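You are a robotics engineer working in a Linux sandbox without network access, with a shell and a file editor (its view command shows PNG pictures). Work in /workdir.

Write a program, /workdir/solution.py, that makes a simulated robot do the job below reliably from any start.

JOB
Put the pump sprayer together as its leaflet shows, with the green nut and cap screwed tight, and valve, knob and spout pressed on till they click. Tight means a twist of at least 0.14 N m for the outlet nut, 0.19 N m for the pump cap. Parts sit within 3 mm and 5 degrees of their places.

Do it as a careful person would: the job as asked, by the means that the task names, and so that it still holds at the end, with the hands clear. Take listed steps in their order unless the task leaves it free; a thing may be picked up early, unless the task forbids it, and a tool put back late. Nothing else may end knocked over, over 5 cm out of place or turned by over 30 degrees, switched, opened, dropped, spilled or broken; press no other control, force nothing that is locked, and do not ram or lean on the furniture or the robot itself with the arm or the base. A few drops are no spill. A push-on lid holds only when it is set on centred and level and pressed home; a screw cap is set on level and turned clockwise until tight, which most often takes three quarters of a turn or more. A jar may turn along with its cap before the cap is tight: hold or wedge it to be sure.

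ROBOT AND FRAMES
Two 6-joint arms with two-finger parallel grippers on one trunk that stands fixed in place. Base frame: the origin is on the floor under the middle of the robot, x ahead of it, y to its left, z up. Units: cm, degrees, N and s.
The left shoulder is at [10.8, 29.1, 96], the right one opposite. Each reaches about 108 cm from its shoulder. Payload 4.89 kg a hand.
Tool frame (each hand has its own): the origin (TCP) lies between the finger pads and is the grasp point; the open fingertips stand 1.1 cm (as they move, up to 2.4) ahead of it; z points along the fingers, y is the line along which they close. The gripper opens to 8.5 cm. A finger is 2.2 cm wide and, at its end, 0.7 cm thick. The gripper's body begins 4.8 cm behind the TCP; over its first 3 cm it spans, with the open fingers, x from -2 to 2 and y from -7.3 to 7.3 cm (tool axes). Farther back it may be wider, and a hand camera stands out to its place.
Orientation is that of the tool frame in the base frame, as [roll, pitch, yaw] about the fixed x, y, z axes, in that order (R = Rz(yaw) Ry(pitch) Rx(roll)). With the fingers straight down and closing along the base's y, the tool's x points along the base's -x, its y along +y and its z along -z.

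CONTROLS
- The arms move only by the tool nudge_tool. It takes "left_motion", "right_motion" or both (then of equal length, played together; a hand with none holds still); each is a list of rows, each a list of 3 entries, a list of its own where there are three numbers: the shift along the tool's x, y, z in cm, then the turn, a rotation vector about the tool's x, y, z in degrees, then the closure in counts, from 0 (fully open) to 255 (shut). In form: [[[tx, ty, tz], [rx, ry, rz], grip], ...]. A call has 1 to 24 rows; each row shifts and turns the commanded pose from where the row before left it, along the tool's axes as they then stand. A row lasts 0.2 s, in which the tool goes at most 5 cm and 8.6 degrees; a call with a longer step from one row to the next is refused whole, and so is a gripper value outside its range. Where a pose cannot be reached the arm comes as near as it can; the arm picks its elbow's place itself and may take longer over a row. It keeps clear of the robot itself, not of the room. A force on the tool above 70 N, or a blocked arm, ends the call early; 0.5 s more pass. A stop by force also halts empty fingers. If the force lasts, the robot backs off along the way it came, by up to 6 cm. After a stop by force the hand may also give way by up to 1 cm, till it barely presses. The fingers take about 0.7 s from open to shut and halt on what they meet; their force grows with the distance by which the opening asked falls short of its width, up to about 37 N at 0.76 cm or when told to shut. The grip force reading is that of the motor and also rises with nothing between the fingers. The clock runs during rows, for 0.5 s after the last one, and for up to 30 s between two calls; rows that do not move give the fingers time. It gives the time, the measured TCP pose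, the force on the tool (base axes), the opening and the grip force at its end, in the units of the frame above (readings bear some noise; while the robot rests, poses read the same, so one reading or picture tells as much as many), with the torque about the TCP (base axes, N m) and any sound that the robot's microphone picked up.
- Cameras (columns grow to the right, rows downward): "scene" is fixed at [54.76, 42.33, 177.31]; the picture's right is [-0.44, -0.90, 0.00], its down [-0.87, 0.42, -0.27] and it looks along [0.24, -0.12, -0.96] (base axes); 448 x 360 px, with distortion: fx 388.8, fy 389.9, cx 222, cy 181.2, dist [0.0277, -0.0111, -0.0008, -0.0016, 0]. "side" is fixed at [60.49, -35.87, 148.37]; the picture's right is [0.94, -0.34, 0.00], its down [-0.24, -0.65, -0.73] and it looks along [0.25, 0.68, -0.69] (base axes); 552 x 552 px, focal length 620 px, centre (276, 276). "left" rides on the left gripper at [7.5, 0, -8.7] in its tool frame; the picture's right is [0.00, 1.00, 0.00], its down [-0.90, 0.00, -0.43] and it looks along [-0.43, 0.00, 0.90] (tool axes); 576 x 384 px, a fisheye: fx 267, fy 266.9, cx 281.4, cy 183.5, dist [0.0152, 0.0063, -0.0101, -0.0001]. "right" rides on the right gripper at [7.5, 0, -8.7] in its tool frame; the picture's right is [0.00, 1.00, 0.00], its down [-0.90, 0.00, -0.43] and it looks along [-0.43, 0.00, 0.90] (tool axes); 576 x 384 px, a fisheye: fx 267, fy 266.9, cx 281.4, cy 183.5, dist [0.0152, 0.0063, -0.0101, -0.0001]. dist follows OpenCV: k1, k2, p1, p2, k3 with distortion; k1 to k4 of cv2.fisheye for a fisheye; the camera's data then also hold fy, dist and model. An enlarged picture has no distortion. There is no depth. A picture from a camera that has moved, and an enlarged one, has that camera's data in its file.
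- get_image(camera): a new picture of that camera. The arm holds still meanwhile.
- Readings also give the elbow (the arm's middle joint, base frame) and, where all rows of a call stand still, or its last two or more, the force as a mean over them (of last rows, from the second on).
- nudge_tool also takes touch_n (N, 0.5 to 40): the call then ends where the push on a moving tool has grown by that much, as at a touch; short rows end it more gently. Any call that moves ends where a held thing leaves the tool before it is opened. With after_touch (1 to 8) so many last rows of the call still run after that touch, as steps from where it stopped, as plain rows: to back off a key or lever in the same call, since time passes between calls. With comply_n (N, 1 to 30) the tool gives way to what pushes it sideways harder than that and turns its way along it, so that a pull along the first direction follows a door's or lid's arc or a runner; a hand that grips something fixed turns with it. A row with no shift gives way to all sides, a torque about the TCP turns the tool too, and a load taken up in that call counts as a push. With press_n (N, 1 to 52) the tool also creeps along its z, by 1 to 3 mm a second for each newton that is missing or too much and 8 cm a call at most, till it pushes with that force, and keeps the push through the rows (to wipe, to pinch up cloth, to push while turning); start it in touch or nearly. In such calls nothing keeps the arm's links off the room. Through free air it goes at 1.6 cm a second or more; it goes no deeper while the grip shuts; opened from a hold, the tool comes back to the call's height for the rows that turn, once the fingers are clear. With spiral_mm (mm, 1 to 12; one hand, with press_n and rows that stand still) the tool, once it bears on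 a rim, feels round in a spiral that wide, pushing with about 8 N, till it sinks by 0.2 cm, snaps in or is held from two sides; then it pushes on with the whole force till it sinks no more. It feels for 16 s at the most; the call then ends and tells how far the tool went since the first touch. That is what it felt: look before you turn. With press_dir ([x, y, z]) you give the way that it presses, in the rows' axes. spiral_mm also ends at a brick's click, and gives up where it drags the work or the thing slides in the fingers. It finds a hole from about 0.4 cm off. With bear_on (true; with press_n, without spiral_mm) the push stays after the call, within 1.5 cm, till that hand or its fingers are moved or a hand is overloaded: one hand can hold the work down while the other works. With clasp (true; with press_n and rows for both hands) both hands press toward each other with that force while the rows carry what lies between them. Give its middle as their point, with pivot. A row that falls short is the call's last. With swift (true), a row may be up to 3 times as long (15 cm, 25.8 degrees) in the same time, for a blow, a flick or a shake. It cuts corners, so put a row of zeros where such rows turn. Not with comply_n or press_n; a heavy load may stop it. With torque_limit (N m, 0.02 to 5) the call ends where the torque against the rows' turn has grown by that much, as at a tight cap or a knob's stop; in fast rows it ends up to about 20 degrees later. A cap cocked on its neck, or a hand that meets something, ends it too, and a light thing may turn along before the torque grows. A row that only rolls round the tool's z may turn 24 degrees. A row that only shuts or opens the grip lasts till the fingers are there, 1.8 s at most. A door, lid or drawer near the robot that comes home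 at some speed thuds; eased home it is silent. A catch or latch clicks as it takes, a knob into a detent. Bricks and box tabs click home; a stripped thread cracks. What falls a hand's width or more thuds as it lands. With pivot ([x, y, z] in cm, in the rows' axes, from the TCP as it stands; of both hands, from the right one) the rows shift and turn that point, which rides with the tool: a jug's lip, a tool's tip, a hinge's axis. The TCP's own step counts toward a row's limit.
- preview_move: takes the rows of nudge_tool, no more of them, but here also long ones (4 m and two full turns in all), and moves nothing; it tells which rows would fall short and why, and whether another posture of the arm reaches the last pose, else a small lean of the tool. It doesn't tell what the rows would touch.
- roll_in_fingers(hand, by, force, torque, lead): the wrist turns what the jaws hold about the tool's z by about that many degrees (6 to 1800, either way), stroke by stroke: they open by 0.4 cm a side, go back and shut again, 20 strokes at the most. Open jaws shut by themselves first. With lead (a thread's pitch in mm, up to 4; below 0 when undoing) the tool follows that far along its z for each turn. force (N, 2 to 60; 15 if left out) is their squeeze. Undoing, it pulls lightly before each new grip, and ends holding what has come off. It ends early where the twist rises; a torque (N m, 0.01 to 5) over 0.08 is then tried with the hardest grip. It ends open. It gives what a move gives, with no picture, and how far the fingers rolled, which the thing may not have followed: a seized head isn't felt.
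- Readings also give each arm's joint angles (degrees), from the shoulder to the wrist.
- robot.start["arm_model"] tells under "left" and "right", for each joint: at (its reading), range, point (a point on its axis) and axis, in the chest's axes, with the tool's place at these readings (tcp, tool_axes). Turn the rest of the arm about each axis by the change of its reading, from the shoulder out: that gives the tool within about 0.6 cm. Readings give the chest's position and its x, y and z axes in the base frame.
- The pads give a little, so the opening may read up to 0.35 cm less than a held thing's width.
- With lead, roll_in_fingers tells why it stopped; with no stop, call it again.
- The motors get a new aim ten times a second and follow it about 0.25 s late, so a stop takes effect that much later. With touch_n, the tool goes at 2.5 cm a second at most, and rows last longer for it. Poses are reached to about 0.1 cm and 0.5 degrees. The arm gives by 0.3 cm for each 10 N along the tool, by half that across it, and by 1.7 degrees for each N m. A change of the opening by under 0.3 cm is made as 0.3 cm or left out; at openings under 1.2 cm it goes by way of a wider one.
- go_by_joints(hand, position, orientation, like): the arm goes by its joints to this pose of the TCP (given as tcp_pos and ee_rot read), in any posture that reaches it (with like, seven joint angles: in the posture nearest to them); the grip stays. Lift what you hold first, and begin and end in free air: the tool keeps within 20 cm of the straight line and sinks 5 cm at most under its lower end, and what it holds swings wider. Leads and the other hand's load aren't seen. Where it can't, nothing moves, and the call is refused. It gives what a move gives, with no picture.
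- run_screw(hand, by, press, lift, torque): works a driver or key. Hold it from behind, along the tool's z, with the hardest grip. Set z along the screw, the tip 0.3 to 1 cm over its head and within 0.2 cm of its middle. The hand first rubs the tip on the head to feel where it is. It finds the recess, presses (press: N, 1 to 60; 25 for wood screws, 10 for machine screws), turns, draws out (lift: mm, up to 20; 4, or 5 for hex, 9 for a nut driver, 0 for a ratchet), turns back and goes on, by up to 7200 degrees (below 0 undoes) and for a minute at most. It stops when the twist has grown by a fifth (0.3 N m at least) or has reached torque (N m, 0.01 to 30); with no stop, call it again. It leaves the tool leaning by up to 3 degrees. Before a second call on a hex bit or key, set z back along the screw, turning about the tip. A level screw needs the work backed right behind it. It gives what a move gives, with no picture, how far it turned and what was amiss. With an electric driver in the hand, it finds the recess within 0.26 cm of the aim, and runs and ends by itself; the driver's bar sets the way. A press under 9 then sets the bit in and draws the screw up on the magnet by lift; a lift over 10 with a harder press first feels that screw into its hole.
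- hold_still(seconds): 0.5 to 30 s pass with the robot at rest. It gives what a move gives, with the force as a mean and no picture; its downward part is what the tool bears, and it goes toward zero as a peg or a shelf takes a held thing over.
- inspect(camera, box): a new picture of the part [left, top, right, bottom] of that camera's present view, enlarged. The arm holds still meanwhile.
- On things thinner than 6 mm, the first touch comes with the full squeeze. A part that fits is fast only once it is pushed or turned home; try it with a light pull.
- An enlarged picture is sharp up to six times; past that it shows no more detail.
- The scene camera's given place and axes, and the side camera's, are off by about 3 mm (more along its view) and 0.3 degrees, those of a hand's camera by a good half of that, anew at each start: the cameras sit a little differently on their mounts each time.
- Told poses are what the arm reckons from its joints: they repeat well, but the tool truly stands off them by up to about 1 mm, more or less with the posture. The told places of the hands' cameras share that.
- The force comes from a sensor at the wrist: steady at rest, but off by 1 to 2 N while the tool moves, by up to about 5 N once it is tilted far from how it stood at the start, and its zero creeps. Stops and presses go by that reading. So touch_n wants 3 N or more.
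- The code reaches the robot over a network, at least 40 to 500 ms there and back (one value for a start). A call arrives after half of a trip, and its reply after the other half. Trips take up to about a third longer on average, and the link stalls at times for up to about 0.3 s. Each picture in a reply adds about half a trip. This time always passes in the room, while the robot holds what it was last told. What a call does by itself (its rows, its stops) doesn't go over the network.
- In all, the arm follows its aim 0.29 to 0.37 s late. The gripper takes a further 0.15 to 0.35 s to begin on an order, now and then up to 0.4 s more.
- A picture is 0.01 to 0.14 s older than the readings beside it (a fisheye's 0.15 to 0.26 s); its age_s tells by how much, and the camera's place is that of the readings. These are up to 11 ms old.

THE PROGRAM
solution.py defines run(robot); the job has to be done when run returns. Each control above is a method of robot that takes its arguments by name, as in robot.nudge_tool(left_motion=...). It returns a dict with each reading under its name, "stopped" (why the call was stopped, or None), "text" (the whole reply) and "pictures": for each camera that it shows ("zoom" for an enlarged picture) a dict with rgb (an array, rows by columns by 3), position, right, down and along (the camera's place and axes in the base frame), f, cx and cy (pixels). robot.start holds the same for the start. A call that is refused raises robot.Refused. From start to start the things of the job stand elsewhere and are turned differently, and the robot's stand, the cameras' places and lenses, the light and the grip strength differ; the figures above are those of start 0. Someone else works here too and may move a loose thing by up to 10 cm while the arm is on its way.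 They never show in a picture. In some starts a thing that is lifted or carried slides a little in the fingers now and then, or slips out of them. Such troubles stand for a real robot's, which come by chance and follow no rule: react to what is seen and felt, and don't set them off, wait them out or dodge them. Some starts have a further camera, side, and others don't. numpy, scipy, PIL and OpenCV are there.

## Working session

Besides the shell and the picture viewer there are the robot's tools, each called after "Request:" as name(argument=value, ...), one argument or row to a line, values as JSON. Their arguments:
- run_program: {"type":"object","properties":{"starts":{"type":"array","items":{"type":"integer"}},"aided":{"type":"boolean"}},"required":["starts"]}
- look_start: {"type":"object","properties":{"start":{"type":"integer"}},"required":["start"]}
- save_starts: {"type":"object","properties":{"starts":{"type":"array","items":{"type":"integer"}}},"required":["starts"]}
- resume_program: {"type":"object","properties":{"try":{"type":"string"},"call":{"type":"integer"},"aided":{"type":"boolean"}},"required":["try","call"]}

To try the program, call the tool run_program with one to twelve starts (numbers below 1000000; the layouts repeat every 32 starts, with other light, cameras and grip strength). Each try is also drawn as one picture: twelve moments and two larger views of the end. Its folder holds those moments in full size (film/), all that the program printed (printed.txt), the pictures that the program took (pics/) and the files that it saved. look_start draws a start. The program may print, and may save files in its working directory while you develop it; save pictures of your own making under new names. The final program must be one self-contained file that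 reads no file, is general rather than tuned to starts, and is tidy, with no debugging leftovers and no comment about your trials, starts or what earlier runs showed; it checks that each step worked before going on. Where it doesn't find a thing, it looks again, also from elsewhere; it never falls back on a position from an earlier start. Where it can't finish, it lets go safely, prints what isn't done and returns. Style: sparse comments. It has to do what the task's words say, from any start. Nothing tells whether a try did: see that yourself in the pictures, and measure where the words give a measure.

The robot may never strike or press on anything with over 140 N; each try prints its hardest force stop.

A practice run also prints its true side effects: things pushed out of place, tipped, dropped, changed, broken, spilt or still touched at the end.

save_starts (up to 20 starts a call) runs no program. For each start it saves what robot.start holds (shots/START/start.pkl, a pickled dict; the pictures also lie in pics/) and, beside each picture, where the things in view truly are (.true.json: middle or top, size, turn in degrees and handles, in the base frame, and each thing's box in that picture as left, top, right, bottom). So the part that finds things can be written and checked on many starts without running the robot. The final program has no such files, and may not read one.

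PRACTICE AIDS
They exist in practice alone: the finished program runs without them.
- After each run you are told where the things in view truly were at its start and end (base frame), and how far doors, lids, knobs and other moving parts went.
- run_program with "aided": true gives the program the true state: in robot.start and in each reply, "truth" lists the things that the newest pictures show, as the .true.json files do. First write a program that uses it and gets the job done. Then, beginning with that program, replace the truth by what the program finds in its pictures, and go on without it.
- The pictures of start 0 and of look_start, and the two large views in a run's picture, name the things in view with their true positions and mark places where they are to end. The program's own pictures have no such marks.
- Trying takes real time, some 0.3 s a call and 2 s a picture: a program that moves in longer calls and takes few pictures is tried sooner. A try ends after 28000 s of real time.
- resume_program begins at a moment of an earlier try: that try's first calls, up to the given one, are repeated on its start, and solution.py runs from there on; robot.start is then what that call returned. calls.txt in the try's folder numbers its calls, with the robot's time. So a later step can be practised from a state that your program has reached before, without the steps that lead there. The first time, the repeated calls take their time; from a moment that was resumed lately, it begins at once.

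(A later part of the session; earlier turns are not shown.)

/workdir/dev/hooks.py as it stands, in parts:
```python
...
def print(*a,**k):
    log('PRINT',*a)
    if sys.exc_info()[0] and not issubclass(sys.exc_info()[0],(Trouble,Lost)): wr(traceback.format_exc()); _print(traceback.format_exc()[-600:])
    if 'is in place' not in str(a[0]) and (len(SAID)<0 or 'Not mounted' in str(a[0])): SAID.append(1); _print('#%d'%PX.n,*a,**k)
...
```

View /workdir/tmp/flips.png

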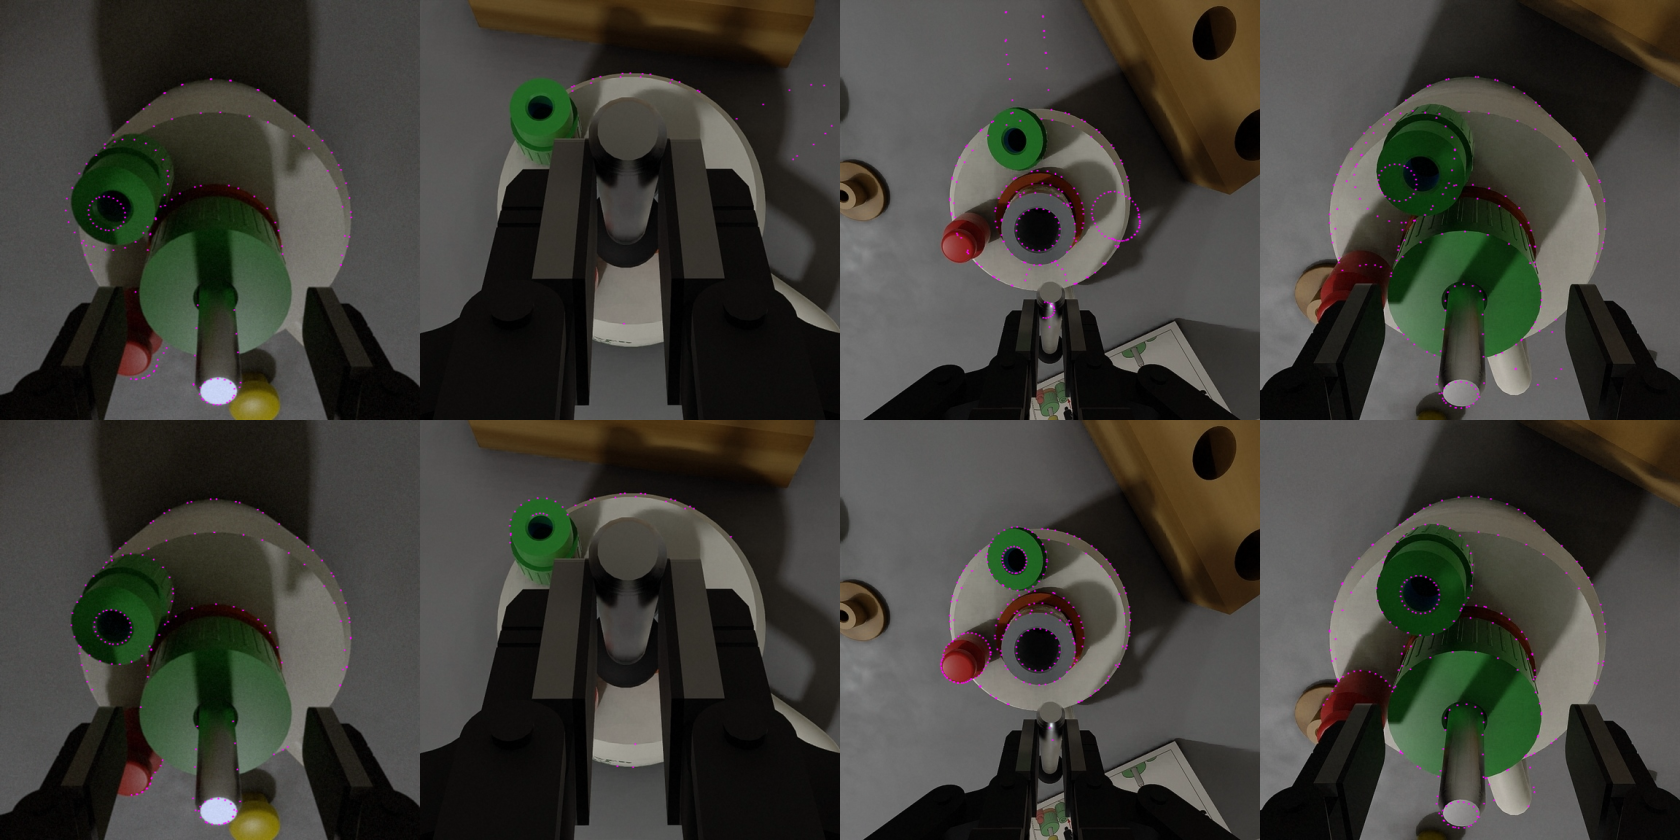

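Request:
run_program(
  starts=[453,454,455,456,457,458,459,460,461,462,463,464],
)

```text
start 453: the program ran to its end; ended at 966 s after 552 calls; force stops 0; side effects: none; picture: runs/081_start453/film.png
truly, at the start (base frame, cm): sprayer tank middle [75.5, 26.1, 78.5], turned -98.0 degrees; suction tube middle [62.6, 44.1, 79.1], turned -84.0 degrees; sealing ring middle [58.9, 31.6, 72.4], turned -27.0 degrees; pump barrel middle [65.2, 53.1, 76.9], turned -10.0 degrees; pump plunger middle [69.1, 44.8, 80.0], turned -84.0 degrees; outlet nut middle [80.0, 10.2, 73.4], turned 107.0 degrees; safety valve middle [52.3, 14.5, 73.2], turned -162.0 degrees; pump cap middle [54.1, 43.3, 73.5], turned 162.0 degrees; pump knob middle [86.9, 51.0, 73.5], turned -125.0 degrees; spray spout middle [63.2, -0.1, 72.9], turned -92.0 degrees; spout rest middle [62.2, 19.3, 73.2], turned -90.0 degrees; parts block middle [68.9, 44.8, 75.7], turned -84.0 degrees
truly, at the end (base frame, cm): sprayer tank middle [75.0, 26.9, 78.5], turned -97.0 degrees; suction tube middle [75.9, 34.5, 79.1], turned -109.0 degrees; sealing ring middle [75.3, 29.9, 82.8], turned -25.0 degrees; pump barrel middle [75.3, 29.9, 80.9], turned -61.0 degrees; pump plunger middle [75.4, 29.9, 83.6], turned -99.0 degrees; outlet nut middle [76.0, 34.5, 84.7], turned 163.0 degrees; safety valve middle [70.8, 30.5, 84.4], turned -132.0 degrees; pump cap middle [75.4, 29.9, 84.9], turned 171.0 degrees; pump knob middle [75.4, 29.9, 90.6], turned -148.0 degrees; spray spout middle [76.1, 35.8, 87.4], turned -97.0 degrees
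The tube is in place.
The nut is in place.
valve: the valve cannot be made out in the fingers; trying again
The valve is in place.
The ring is in place.
The barrel is in place.
plunger: the plunger left the fingers; trying again
The plunger is in place.
The cap is in place.
The knob is in place.
The spout is in place.

start 454: the program ran to its end; ended at 975 s after 627 calls; force stops 0; side effects: none; picture: runs/081_start454/film.png
truly, at the start (base frame, cm): sprayer tank middle [75.7, 30.5, 78.5], turned -35.0 degrees; suction tube middle [74.2, 49.8, 79.1], turned -108.0 degrees; sealing ring middle [58.6, 31.2, 72.4], turned 93.0 degrees; pump barrel middle [59.6, 26.0, 76.9], turned 23.0 degrees; pump plunger middle [80.4, 47.8, 80.0], turned -108.0 degrees; outlet nut middle [70.8, -2.6, 73.4], turned -116.0 degrees; safety valve middle [85.7, 4.7, 73.2], turned 4.0 degrees; pump cap middle [64.3, 9.7, 73.5], turned 20.0 degrees; pump knob middle [89.9, 13.2, 73.5], turned 77.0 degrees; spray spout middle [60.0, 36.0, 72.9], turned 67.0 degrees; spout rest middle [67.2, 19.3, 73.2], turned -90.0 degrees
truly, at the end (base frame, cm): sprayer tank middle [75.5, 31.3, 78.5], turned -30.0 degrees; suction tube middle [69.0, 35.2, 79.1], turned -166.0 degrees; sealing ring middle [72.8, 32.7, 82.8], turned 162.0 degrees; pump barrel middle [72.8, 32.8, 80.9], turned -37.0 degrees; pump plunger middle [72.8, 32.8, 83.6], turned -120.0 degrees; outlet nut middle [68.9, 35.1, 84.7], turned -76.0 degrees; safety valve middle [70.6, 28.8, 84.4], turned -178.0 degrees; pump cap middle [72.9, 32.8, 84.9], turned 67.0 degrees; pump knob middle [72.8, 32.8, 90.6], turned 91.0 degrees; spray spout middle [67.8, 35.8, 87.4], turned -31.0 degrees
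The tube is in place.
The nut is in place.
The valve is in place.
ring: the ring left the fingers; trying again
The ring is in place.
The barrel is in place.
The plunger is in place.
cap: the fingers met something on their way to the cap; trying again
The cap is in place.
The knob is in place.
The spout is in place.

start 455: the program ran to its end; ended at 1081 s after 570 calls; force stops 0; side effects: none; picture: runs/081_start455/film.png
truly, at the start (base frame, cm): sprayer tank middle [82.5, 33.4, 78.5], turned -2.0 degrees; suction tube middle [69.2, 47.4, 79.1], turned -94.0 degrees; sealing ring middle [94.8, 4.4, 72.4], turned 3.0 degrees; pump barrel middle [93.1, 51.0, 76.9], turned 144.0 degrees; pump plunger middle [75.6, 46.9, 80.0], turned -94.0 degrees; outlet nut middle [68.1, 32.3, 73.4], turned 51.0 degrees; safety valve middle [64.2, 12.3, 73.2], turned -89.0 degrees; pump cap middle [76.7, -3.1, 73.5], turned -101.0 degrees; pump knob middle [89.2, 11.8, 73.5], turned -116.0 degrees; spray spout middle [72.2, 3.9, 72.9], turned 9.0 degrees; parts block middle [75.4, 46.9, 75.7], turned -94.0 degrees; spout rest middle [72.2, 19.3, 73.2], turned -90.0 degrees
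truly, at the end (base frame, cm): sprayer tank middle [81.8, 32.3, 78.5], turned -5.0 degrees; suction tube middle [74.3, 33.0, 79.1], turned -149.0 degrees; sealing ring middle [79.0, 32.7, 82.8], turned -4.0 degrees; pump barrel middle [78.9, 32.6, 80.9], turned 110.0 degrees; pump plunger middle [78.9, 32.6, 83.6], turned -115.0 degrees; outlet nut middle [74.3, 33.0, 84.7], turned 76.0 degrees; safety valve middle [78.4, 28.0, 84.4], turned 117.0 degrees; pump cap middle [78.9, 32.6, 84.9], turned -81.0 degrees; pump knob middle [78.9, 32.6, 90.6], turned -103.0 degrees; spray spout middle [72.9, 33.1, 87.4], turned -5.0 degrees
The tube is in place.
The nut is in place.
The valve is in place.
The ring is in place.
The barrel is in place.
The plunger is in place.
The cap is in place.
The knob is in place.
spout: the spout left the fingers; trying again
The spout is in place.

start 456: the program ran to its end; ended at 814 s after 488 calls; force stops 0; side effects: none; picture: runs/081_start456/film.png
truly, at the start (base frame, cm): sprayer tank middle [83.3, 43.7, 78.5], turned -21.0 degrees; suction tube middle [70.1, 58.2, 79.1], turned -79.0 degrees; sealing ring middle [79.8, 8.7, 72.4], turned -6.0 degrees; pump barrel middle [64.9, 44.3, 76.9], turned -150.0 degrees; pump plunger middle [76.4, 59.5, 80.0], turned -79.0 degrees; outlet nut middle [62.8, 11.7, 73.4], turned -7.0 degrees; safety valve middle [85.6, 26.4, 73.2], turned 175.0 degrees; pump cap middle [64.5, 29.8, 73.5], turned 96.0 degrees; pump knob middle [76.9, 16.4, 73.5], turned 87.0 degrees; spray spout middle [62.5, 19.7, 72.9], turned 50.0 degrees; parts block middle [76.2, 59.5, 75.7], turned -79.0 degrees; spout rest middle [72.2, 29.3, 73.2], turned -90.0 degrees
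truly, at the end (base frame, cm): sprayer tank middle [81.7, 42.1, 78.5], turned -31.0 degrees; suction tube middle [75.3, 46.0, 79.1], turned -137.0 degrees; sealing ring middle [79.2, 43.7, 82.8], turned 25.0 degrees; pump barrel middle [79.2, 43.7, 80.9], turned 126.0 degrees; pump plunger middle [79.2, 43.7, 83.6], turned -100.0 degrees; outlet nut middle [75.2, 46.0, 84.7], turned -56.0 degrees; safety valve middle [76.8, 39.7, 84.4], turned -82.0 degrees; pump cap middle [79.2, 43.6, 84.9], turned 74.0 degrees; pump knob middle [79.2, 43.7, 90.6], turned 111.0 degrees; spray spout middle [74.1, 46.7, 87.4], turned -31.0 degrees
The tube is in place.
The nut is in place.
The valve is in place.
The ring is in place.
The barrel is in place.
The plunger is in place.
The cap is in place.
The knob is in place.
The spout is in place.

start 457: the program ran to its end; ended at 709 s after 462 calls; force stops 0; side effects: none; picture: runs/081_start457/film.png
truly, at the start (base frame, cm): sprayer tank middle [80.4, 34.0, 78.5], turned -41.0 degrees; suction tube middle [63.0, 51.3, 79.1], turned -73.0 degrees; sealing ring middle [88.7, 4.7, 72.4], turned -7.0 degrees; pump barrel middle [87.5, 54.3, 76.9], turned -110.0 degrees; pump plunger middle [69.2, 53.3, 80.0], turned -73.0 degrees; outlet nut middle [66.6, 16.1, 73.4], turned 39.0 degrees; safety valve middle [59.6, 26.7, 73.2], turned -89.0 degrees; pump cap middle [72.6, 5.3, 73.5], turned 100.0 degrees; pump knob middle [78.6, 17.6, 73.5], turned 165.0 degrees; spray spout middle [56.7, 35.0, 72.9], turned -61.0 degrees; parts block middle [69.0, 53.2, 75.7], turned -73.0 degrees
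truly, at the end (base frame, cm): sprayer tank middle [79.4, 33.2, 78.5], turned -65.0 degrees; suction tube middle [76.1, 40.0, 79.1], turned 176.0 degrees; sealing ring middle [78.0, 35.9, 82.8], turned 12.0 degrees; pump barrel middle [78.2, 36.0, 80.9], turned -125.0 degrees; pump plunger middle [78.2, 36.0, 83.7], turned -115.0 degrees; outlet nut middle [76.1, 40.1, 84.7], turned 33.0 degrees; safety valve middle [73.9, 34.0, 84.4], turned -160.0 degrees; pump cap middle [78.1, 35.9, 84.9], turned 132.0 degrees; pump knob middle [78.1, 36.0, 90.6], turned 180.0 degrees; spray spout middle [75.5, 41.3, 87.4], turned -65.0 degrees
The tube is in place.
The nut is in place.
The valve is in place.
The ring is in place.
The barrel is in place.
The plunger is in place.
The cap is in place.
The knob is in place.
The spout is in place.

start 458: the program ran to its end; ended at 1036 s after 576 calls; force stops 0; side effects: none; picture: runs/081_start458/film.png
truly, at the start (base frame, cm): sprayer tank middle [91.6, 38.2, 78.5], turned 3.0 degrees; suction tube middle [84.1, 53.9, 79.1], turned -83.0 degrees; sealing ring middle [84.9, 4.8, 72.4], turned 121.0 degrees; pump barrel middle [98.5, 17.3, 76.9], turned 158.0 degrees; pump plunger middle [90.6, 54.7, 80.0], turned -83.0 degrees; outlet nut middle [106.5, 11.0, 73.4], turned -160.0 degrees; safety valve middle [76.9, 39.5, 73.2], turned -59.0 degrees; pump cap middle [81.4, 13.1, 73.5], turned 91.0 degrees; pump knob middle [71.8, 23.4, 73.5], turned 69.0 degrees; spray spout middle [98.8, 7.8, 72.9], turned 123.0 degrees
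truly, at the end (base frame, cm): sprayer tank middle [92.3, 38.3, 78.5], turned -12.0 degrees; suction tube middle [84.8, 39.8, 79.1], turned -134.0 degrees; sealing ring middle [89.4, 38.9, 82.8], turned 121.0 degrees; pump barrel middle [89.4, 38.9, 80.9], turned 104.0 degrees; pump plunger middle [89.3, 38.8, 83.6], turned -111.0 degrees; outlet nut middle [84.9, 39.8, 84.7], turned -11.0 degrees; safety valve middle [88.4, 34.4, 84.4], turned 53.0 degrees; pump cap middle [89.4, 38.9, 84.8], turned 61.0 degrees; pump knob middle [89.3, 38.8, 90.6], turned 82.0 degrees; spray spout middle [83.5, 40.1, 87.4], turned -11.0 degrees
The tube is in place.
The nut is in place.
The valve is in place.
The ring is in place.
The barrel is in place.
The plunger is in place.
The cap is in place.
The knob is in place.
The spout is in place.

start 459: the program ran to its end; ended at 916 s after 468 calls; force stops 0; side effects: none; picture: runs/081_start459/film.png
truly, at the start (base frame, cm): sprayer tank middle [75.7, 40.5, 78.5], turned -35.0 degrees; suction tube middle [65.3, 56.4, 79.1], turned -93.0 degrees; sealing ring middle [58.7, 20.7, 72.4], turned 12.0 degrees; pump barrel middle [89.1, 55.3, 76.9], turned -58.0 degrees; pump plunger middle [71.8, 56.1, 80.0], turned -93.0 degrees; outlet nut middle [79.6, 8.1, 73.4], turned -46.0 degrees; safety valve middle [75.5, 19.7, 73.2], turned 36.0 degrees; pump cap middle [87.9, 16.2, 73.5], turned -59.0 degrees; pump knob middle [82.0, 25.4, 73.5], turned 125.0 degrees; spray spout middle [61.8, 37.7, 72.9], turned -99.0 degrees; parts block middle [71.6, 56.1, 75.7], turned -93.0 degrees
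truly, at the end (base frame, cm): sprayer tank middle [76.3, 40.9, 78.5], turned -34.0 degrees; suction tube middle [70.1, 45.2, 79.1], turned -149.0 degrees; sealing ring middle [73.8, 42.6, 82.8], turned -6.0 degrees; pump barrel middle [73.8, 42.7, 80.9], turned -113.0 degrees; pump plunger middle [73.8, 42.7, 83.6], turned -109.0 degrees; outlet nut middle [70.0, 45.2, 84.7], turned -62.0 degrees; safety valve middle [71.2, 38.8, 84.4], turned -135.0 degrees; pump cap middle [73.8, 42.6, 84.9], turned -69.0 degrees; pump knob middle [73.8, 42.7, 90.6], turned 141.0 degrees; spray spout middle [68.9, 46.0, 87.4], turned -34.0 degrees
The tube is in place.
The nut is in place.
The valve is in place.
The ring is in place.
The barrel is in place.
The plunger is in place.
The cap is in place.
The knob is in place.
The spout is in place.

start 460: the program ran to its end; ended at 969 s after 547 calls; force stops 0; side effects: none; picture: runs/081_start460/film.png
truly, at the start (base frame, cm): sprayer tank middle [88.0, 34.8, 78.5], turned 81.0 degrees; suction tube middle [73.2, 51.0, 79.1], turned -62.0 degrees; sealing ring middle [81.8, 7.1, 72.4], turned -59.0 degrees; pump barrel middle [85.7, 20.0, 76.9], turned -36.0 degrees; pump plunger middle [78.9, 54.1, 80.0], turned -62.0 degrees; outlet nut middle [64.5, 21.0, 73.4], turned -169.0 degrees; safety valve middle [71.6, 5.9, 73.2], turned -18.0 degrees; pump cap middle [72.5, 16.1, 73.5], turned 81.0 degrees; pump knob middle [64.3, 44.2, 73.5], turned -3.0 degrees; spray spout middle [81.6, 6.6, 73.5], turned 153.0 degrees
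truly, at the end (base frame, cm): sprayer tank middle [89.5, 34.9, 78.5], turned 71.0 degrees; suction tube middle [86.9, 27.8, 79.1], turned -88.0 degrees; sealing ring middle [88.5, 32.2, 82.8], turned -43.0 degrees; pump barrel middle [88.5, 32.0, 80.9], turned -41.0 degrees; pump plunger middle [88.5, 32.0, 83.6], turned -80.0 degrees; outlet nut middle [87.0, 27.7, 84.7], turned 126.0 degrees; safety valve middle [92.8, 30.5, 84.4], turned -137.0 degrees; pump cap middle [88.5, 32.1, 84.9], turned 77.0 degrees; pump knob middle [88.5, 32.0, 90.6], turned -25.0 degrees; spray spout middle [86.5, 26.4, 87.4], turned 71.0 degrees
The tube is in place.
The nut is in place.
The valve is in place.
ring: the ring left the fingers; trying again
The ring is in place.
The barrel is in place.
The plunger is in place.
The cap is in place.
The knob is in place.
The spout is in place.

start 461: the program ran to its end; ended at 882 s after 470 calls; force stops 0; side effects: none; picture: runs/081_start461/film.png
truly, at the start (base frame, cm): sprayer tank middle [84.5, 27.1, 78.5], turned -94.0 degrees; suction tube middle [71.8, 50.3, 79.1], turned -92.0 degrees; sealing ring middle [67.1, 8.8, 72.4], turned -175.0 degrees; pump barrel middle [70.6, 55.6, 76.9], turned -111.0 degrees; pump plunger middle [78.3, 50.0, 80.0], turned -92.0 degrees; outlet nut middle [91.1, 11.3, 73.4], turned -84.0 degrees; safety valve middle [94.0, 2.6, 73.2], turned -148.0 degrees; pump cap middle [62.7, 37.6, 73.5], turned -96.0 degrees; pump knob middle [78.0, 10.3, 73.5], turned 109.0 degrees; spray spout middle [63.1, 23.9, 72.9], turned 24.0 degrees; parts block middle [78.1, 50.0, 75.7], turned -92.0 degrees; spout rest middle [72.2, 24.3, 73.2], turned -90.0 degrees
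truly, at the end (base frame, cm): sprayer tank middle [84.3, 27.6, 78.5], turned -115.0 degrees; suction tube middle [87.5, 34.4, 79.1], turned -119.0 degrees; sealing ring middle [85.6, 30.4, 82.8], turned 149.0 degrees; pump barrel middle [85.5, 30.3, 80.9], turned -148.0 degrees; pump plunger middle [85.5, 30.4, 83.6], turned -135.0 degrees; outlet nut middle [87.5, 34.5, 84.7], turned 164.0 degrees; safety valve middle [81.4, 32.3, 84.4], turned -67.0 degrees; pump cap middle [85.6, 30.4, 84.9], turned -121.0 degrees; pump knob middle [85.5, 30.4, 90.6], turned 123.0 degrees; spray spout middle [88.1, 35.7, 87.4], turned -116.0 degrees
truly, parts that move: brown carton right top flap turns from 90 (shut) to 0 (open) degrees: -0 at the start, -0 to -0 on the way, -0 at the end
The tube is in place.
The nut is in place.
The valve is in place.
The ring is in place.
The barrel is in place.
The plunger is in place.
The cap is in place.
The knob is in place.
The spout is in place.

start 462: the program ran to its end; ended at 764 s after 494 calls; force stops 0; side effects: none; picture: runs/081_start462/film.png
truly, at the start (base frame, cm): sprayer tank middle [72.2, -20.1, 78.5], turned -65.0 degrees; suction tube middle [74.1, 3.8, 79.1], turned -154.0 degrees; sealing ring middle [70.5, -39.4, 72.4], turned -49.0 degrees; pump barrel middle [85.9, -8.4, 76.9], turned -37.0 degrees; pump plunger middle [77.0, -2.1, 80.0], turned -154.0 degrees; outlet nut middle [57.9, -55.3, 73.4], turned -48.0 degrees; safety valve middle [49.2, -23.8, 73.2], turned 28.0 degrees; pump cap middle [56.5, -11.9, 73.5], turned -149.0 degrees; pump knob middle [62.2, -31.1, 73.5], turned 171.0 degrees; spray spout middle [59.2, -41.3, 72.9], turned 150.0 degrees; parts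 block middle [76.9, -1.8, 75.7], turned -154.0 degrees; spout rest middle [57.6, -23.3, 73.2], turned -135.0 degrees; blue tape gun middle [55.4, -81.2, 74.9], turned 145.0 degrees; sprayer leaflet middle [85.6, -50.9, 85.3], turned -139.0 degrees
truly, at the end (base frame, cm): sprayer tank middle [72.3, -18.8, 78.5], turned -75.0 degrees; suction tube middle [70.3, -11.5, 79.1], turned -177.0 degrees; sealing ring middle [71.3, -15.8, 82.8], turned -76.0 degrees; pump barrel middle [71.4, -15.9, 80.9], turned -59.0 degrees; pump plunger middle [71.5, -15.8, 83.6], turned 179.0 degrees; outlet nut middle [70.2, -11.5, 84.7], turned 70.0 degrees; safety valve middle [67.0, -17.1, 84.4], turned 180.0 degrees; pump cap middle [71.5, -15.9, 84.9], turned -163.0 degrees; pump knob middle [71.5, -15.8, 90.6], turned -174.0 degrees; spray spout middle [69.9, -10.2, 87.4], turned -74.0 degrees
truly, parts that move: brown carton right top flap turns from 90 (shut) to 0 (open) degrees: -0 at the start, -0 to -0 on the way, -0 at the end
The tube is in place.
The nut is in place.
The valve is in place.
The ring is in place.
The barrel is in place.
The plunger is in place.
The cap is in place.
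The knob is in place.
The spout is in place.

start 463: the program ran to its end; ended at 1409 s after 846 calls; force stops 0; side effects: none; picture: runs/081_start463/film.png
truly, at the start (base frame, cm): sprayer tank middle [73.9, 35.4, 78.5], turned 3.0 degrees; suction tube middle [62.4, 48.9, 79.1], turned -88.0 degrees; sealing ring middle [78.5, 18.9, 72.4], turned -157.0 degrees; pump barrel middle [74.8, 56.5, 76.9], turned 25.0 degrees; pump plunger middle [68.9, 49.1, 80.0], turned -88.0 degrees; outlet nut middle [87.4, 7.5, 73.4], turned 63.0 degrees; safety valve middle [59.2, 20.5, 73.2], turned 147.0 degrees; pump cap middle [62.2, 11.8, 73.5], turned -39.0 degrees; pump knob middle [76.5, 8.0, 73.5], turned -155.0 degrees; spray spout middle [75.7, 22.1, 72.7], turned 40.0 degrees; parts block middle [68.7, 49.1, 75.7], turned -88.0 degrees; spout rest middle [67.2, 24.3, 73.2], turned -90.0 degrees
truly, at the end (base frame, cm): sprayer tank middle [73.2, 33.6, 78.5], turned -18.0 degrees; suction tube middle [66.0, 35.9, 79.1], turned -130.0 degrees; sealing ring middle [70.4, 34.5, 82.8], turned 165.0 degrees; pump barrel middle [70.4, 34.5, 80.9], turned -32.0 degrees; pump plunger middle [70.4, 34.5, 83.6], turned -126.0 degrees; outlet nut middle [66.0, 35.9, 84.7], turned 87.0 degrees; safety valve middle [68.9, 30.2, 84.4], turned -113.0 degrees; pump cap middle [70.3, 34.5, 84.9], turned -52.0 degrees; pump knob middle [70.4, 34.5, 90.6], turned -133.0 degrees; spray spout middle [64.7, 36.3, 87.4], turned -17.0 degrees
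The tube is in place.
The nut is in place.
The valve is in place.
ring: the spout cannot be made out in the fingers; trying again
The ring is in place.
The barrel is in place.
The plunger is in place.
The cap is in place.
The knob is in place.
spout: the spout cannot be taken the right way; trying again
spout: the spout does not go in; trying again
The spout is in place.

start 464: the program ran to its end; ended at 832 s after 477 calls; force stops 0; side effects: none; picture: runs/081_start464/film.png
truly, at the start (base frame, cm): sprayer tank middle [83.8, 30.5, 78.5], turned -24.0 degrees; suction tube middle [74.9, 48.4, 79.1], turned -88.0 degrees; sealing ring middle [91.3, 12.2, 72.4], turned 105.0 degrees; pump barrel middle [65.3, 43.7, 76.9], turned -75.0 degrees; pump plunger middle [81.4, 48.7, 80.0], turned -88.0 degrees; outlet nut middle [71.7, 1.1, 73.4], turned 117.0 degrees; safety valve middle [89.1, -2.8, 73.2], turned -175.0 degrees; pump cap middle [62.9, 8.8, 73.5], turned 102.0 degrees; pump knob middle [65.3, 30.8, 73.5], turned 64.0 degrees; spray spout middle [82.9, 6.6, 72.9], turned 115.0 degrees; parts block middle [81.1, 48.6, 75.7], turned -88.0 degrees
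truly, at the end (base frame, cm): sprayer tank middle [84.1, 31.5, 78.5], turned -22.0 degrees; suction tube middle [77.1, 34.4, 79.1], turned -144.0 degrees; sealing ring middle [81.3, 32.7, 82.8], turned 76.0 degrees; pump barrel middle [81.2, 32.7, 80.9], turned -138.0 degrees; pump plunger middle [81.3, 32.7, 83.6], turned -108.0 degrees; outlet nut middle [77.0, 34.4, 84.7], turned 99.0 degrees; safety valve middle [79.5, 28.4, 84.4], turned 88.0 degrees; pump cap middle [81.3, 32.7, 84.9], turned 85.0 degrees; pump knob middle [81.3, 32.7, 90.6], turned 67.0 degrees; spray spout middle [75.8, 34.9, 87.4], turned -22.0 degrees
truly, parts that move: brown carton right top flap turns from 90 (shut) to 0 (open) degrees: -0 at the start, -0 to -0 on the way, -0 at the end
The tube is in place.
The nut is in place.
The valve is in place.
The ring is in place.
The barrel is in place.
The plunger is in place.
The cap is in place.
The knob is in place.
The spout is in place.
```

```bash
cd /workdir && cmp solution.py runs/081_start464/solution.py && cmp solution.py tmp/solution_080.py && ls runs/081_start463/film | tail -4 && python3 - <<'E'
import cv2,glob,numpy as np
ims=[]
for s in range(453,465):
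    im=cv2.imread(f'runs/081_start{s}/film.png'); 
    if s==453: print(im.shape)
    f=sorted(glob.glob(f'runs/081_start{s}/pics/*_zoom.png'))[-1]
    z=cv2.resize(cv2.imread(f),(380,380),interpolation=cv2.INTER_AREA); cv2.putText(z,str(s),(8,28),0,.9,(0,255,255),2); ims.append(z)
cv2.imwrite('tmp/ends.png',np.vstack([np.hstack(ims[i:i+4]) for i in (0,4,8)]))
E
grep -n "#" solution.py | cut -c1-130; grep -n -i "trial\|start [0-9]\|earlier run\|debug\|TODO" solution.py; head -24 solution.py
```

```text
08_909s.png
09_1062s.png
10_1244s.png
11_1409s.png
(1000, 1280, 3)
37:# ---------------------------------------------------------------- geometry
127:# ---------------------------------------------------------------- shapes
336:# ---------------------------------------------------------------- vision
338:# hue, its tolerance, and the saturation from which a colour counts
355:        if cue == 'brass':  # has the hue of wood, but is more saturated
701:# ---------------------------------------------------------------- the arm
907:# ---------------------------------------------------------------- where things are
910:# the slants of its axis at which a part can lie on the table
920:# scores of a fit: good enough from several sides, good enough in one view, and too good to doubt
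1200:# ---------------------------------------------------------------- cameras
1265:# ---------------------------------------------------------------- handling
1267:# The fingers aim at the point of the part's axis at that height and reach past it. The hand
1268:# leans from the axis by one of the slants and is turned about it by one of the yaws. It may
1269:# stand aside to pinch a wall, be rolled to take the part by its ends, and give way to the table.
1274:# Poses for a part in the frame of a thing, with the cost of going on from each.
1278:# costs for a grip that turns the part as it may, for hardly any room, and for none at all
1632:# ---------------------------------------------------------------- fetching
1664:# to turn the spout while it stands in its rest
1666:# to slide the tank, at the top of its handle
1669:# in place of goals: a part is only moved into the open
2119:# ---------------------------------------------------------------- the steps
2121:# Heights over the tank's foot of a part's foot: where it meets what takes it, where the
2122:# hand lets it go, and where it ends.
2135:# The twists at which a part is snug and tight. To run it down, and to tighten it: the height
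2136:# of the fingertips on it, and the push that keeps the tank from turning along.
2140:# the opening of the fingertips that press on a part's top; they spare the spout's button
2142:# the fingers on either side of the tank's neck, and on either side of the ring
"""Puts the pump sprayer together in the order of its leaflet.

Things are found by fitting their known shapes to pictures: roughly from the scene
camera, finely from the working hand's camera, which is first calibrated on the tank.
Lengths are in cm, angles in degrees, and poses are 4 x 4 matrices in the base frame.
"""
import functools
import itertools
from collections import namedtuple
from contextlib import suppress

import cv2
import numpy as np
from scipy.ndimage import gaussian_filter1d, map_coordinates
from scipy.optimize import least_squares
from scipy.spatial.transform import Rotation

TABLE_Z = 72.0
X, Y, Z = np.eye(3)
HOME = np.eye(4)
inv = np.linalg.inv
norm = np.linalg.norm
```

View /workdir/tmp/ends.png

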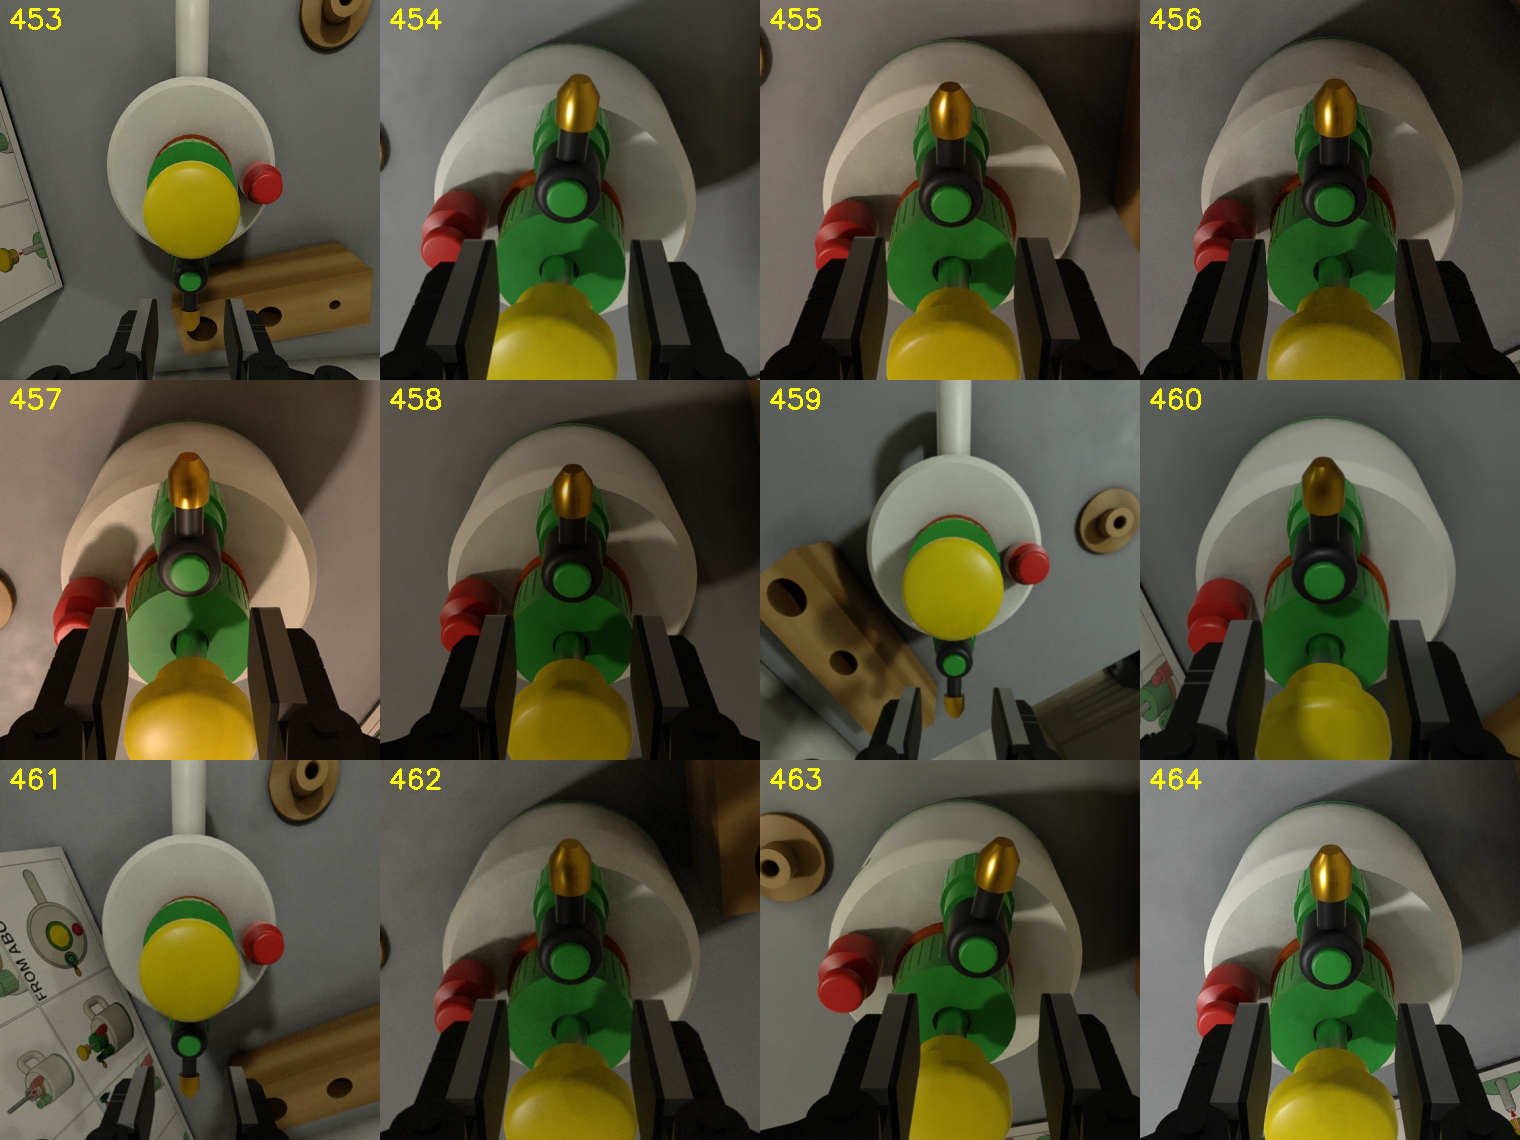

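View /workdir/runs/081_start463/film.png

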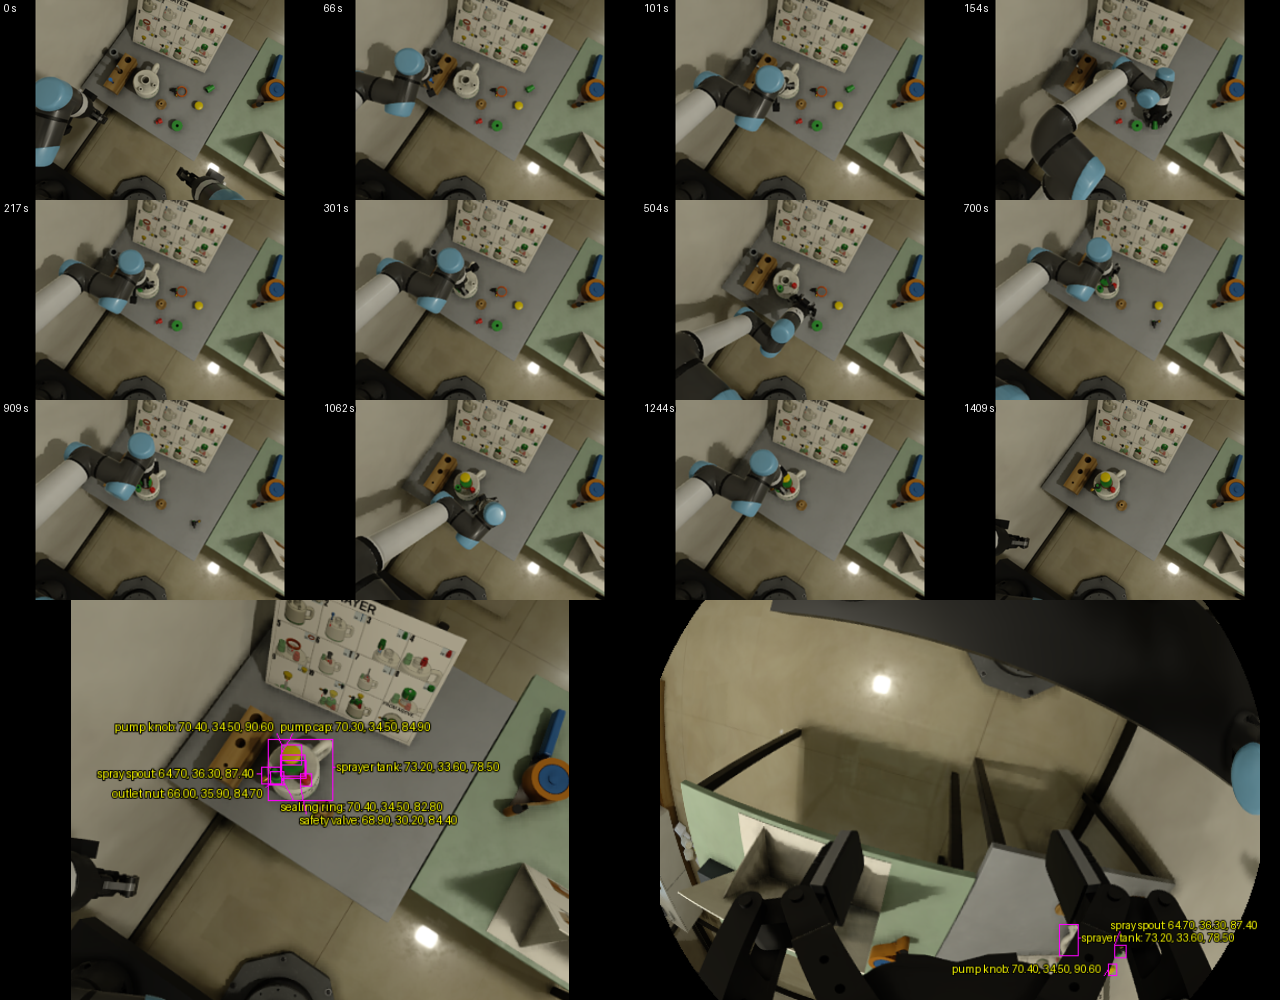

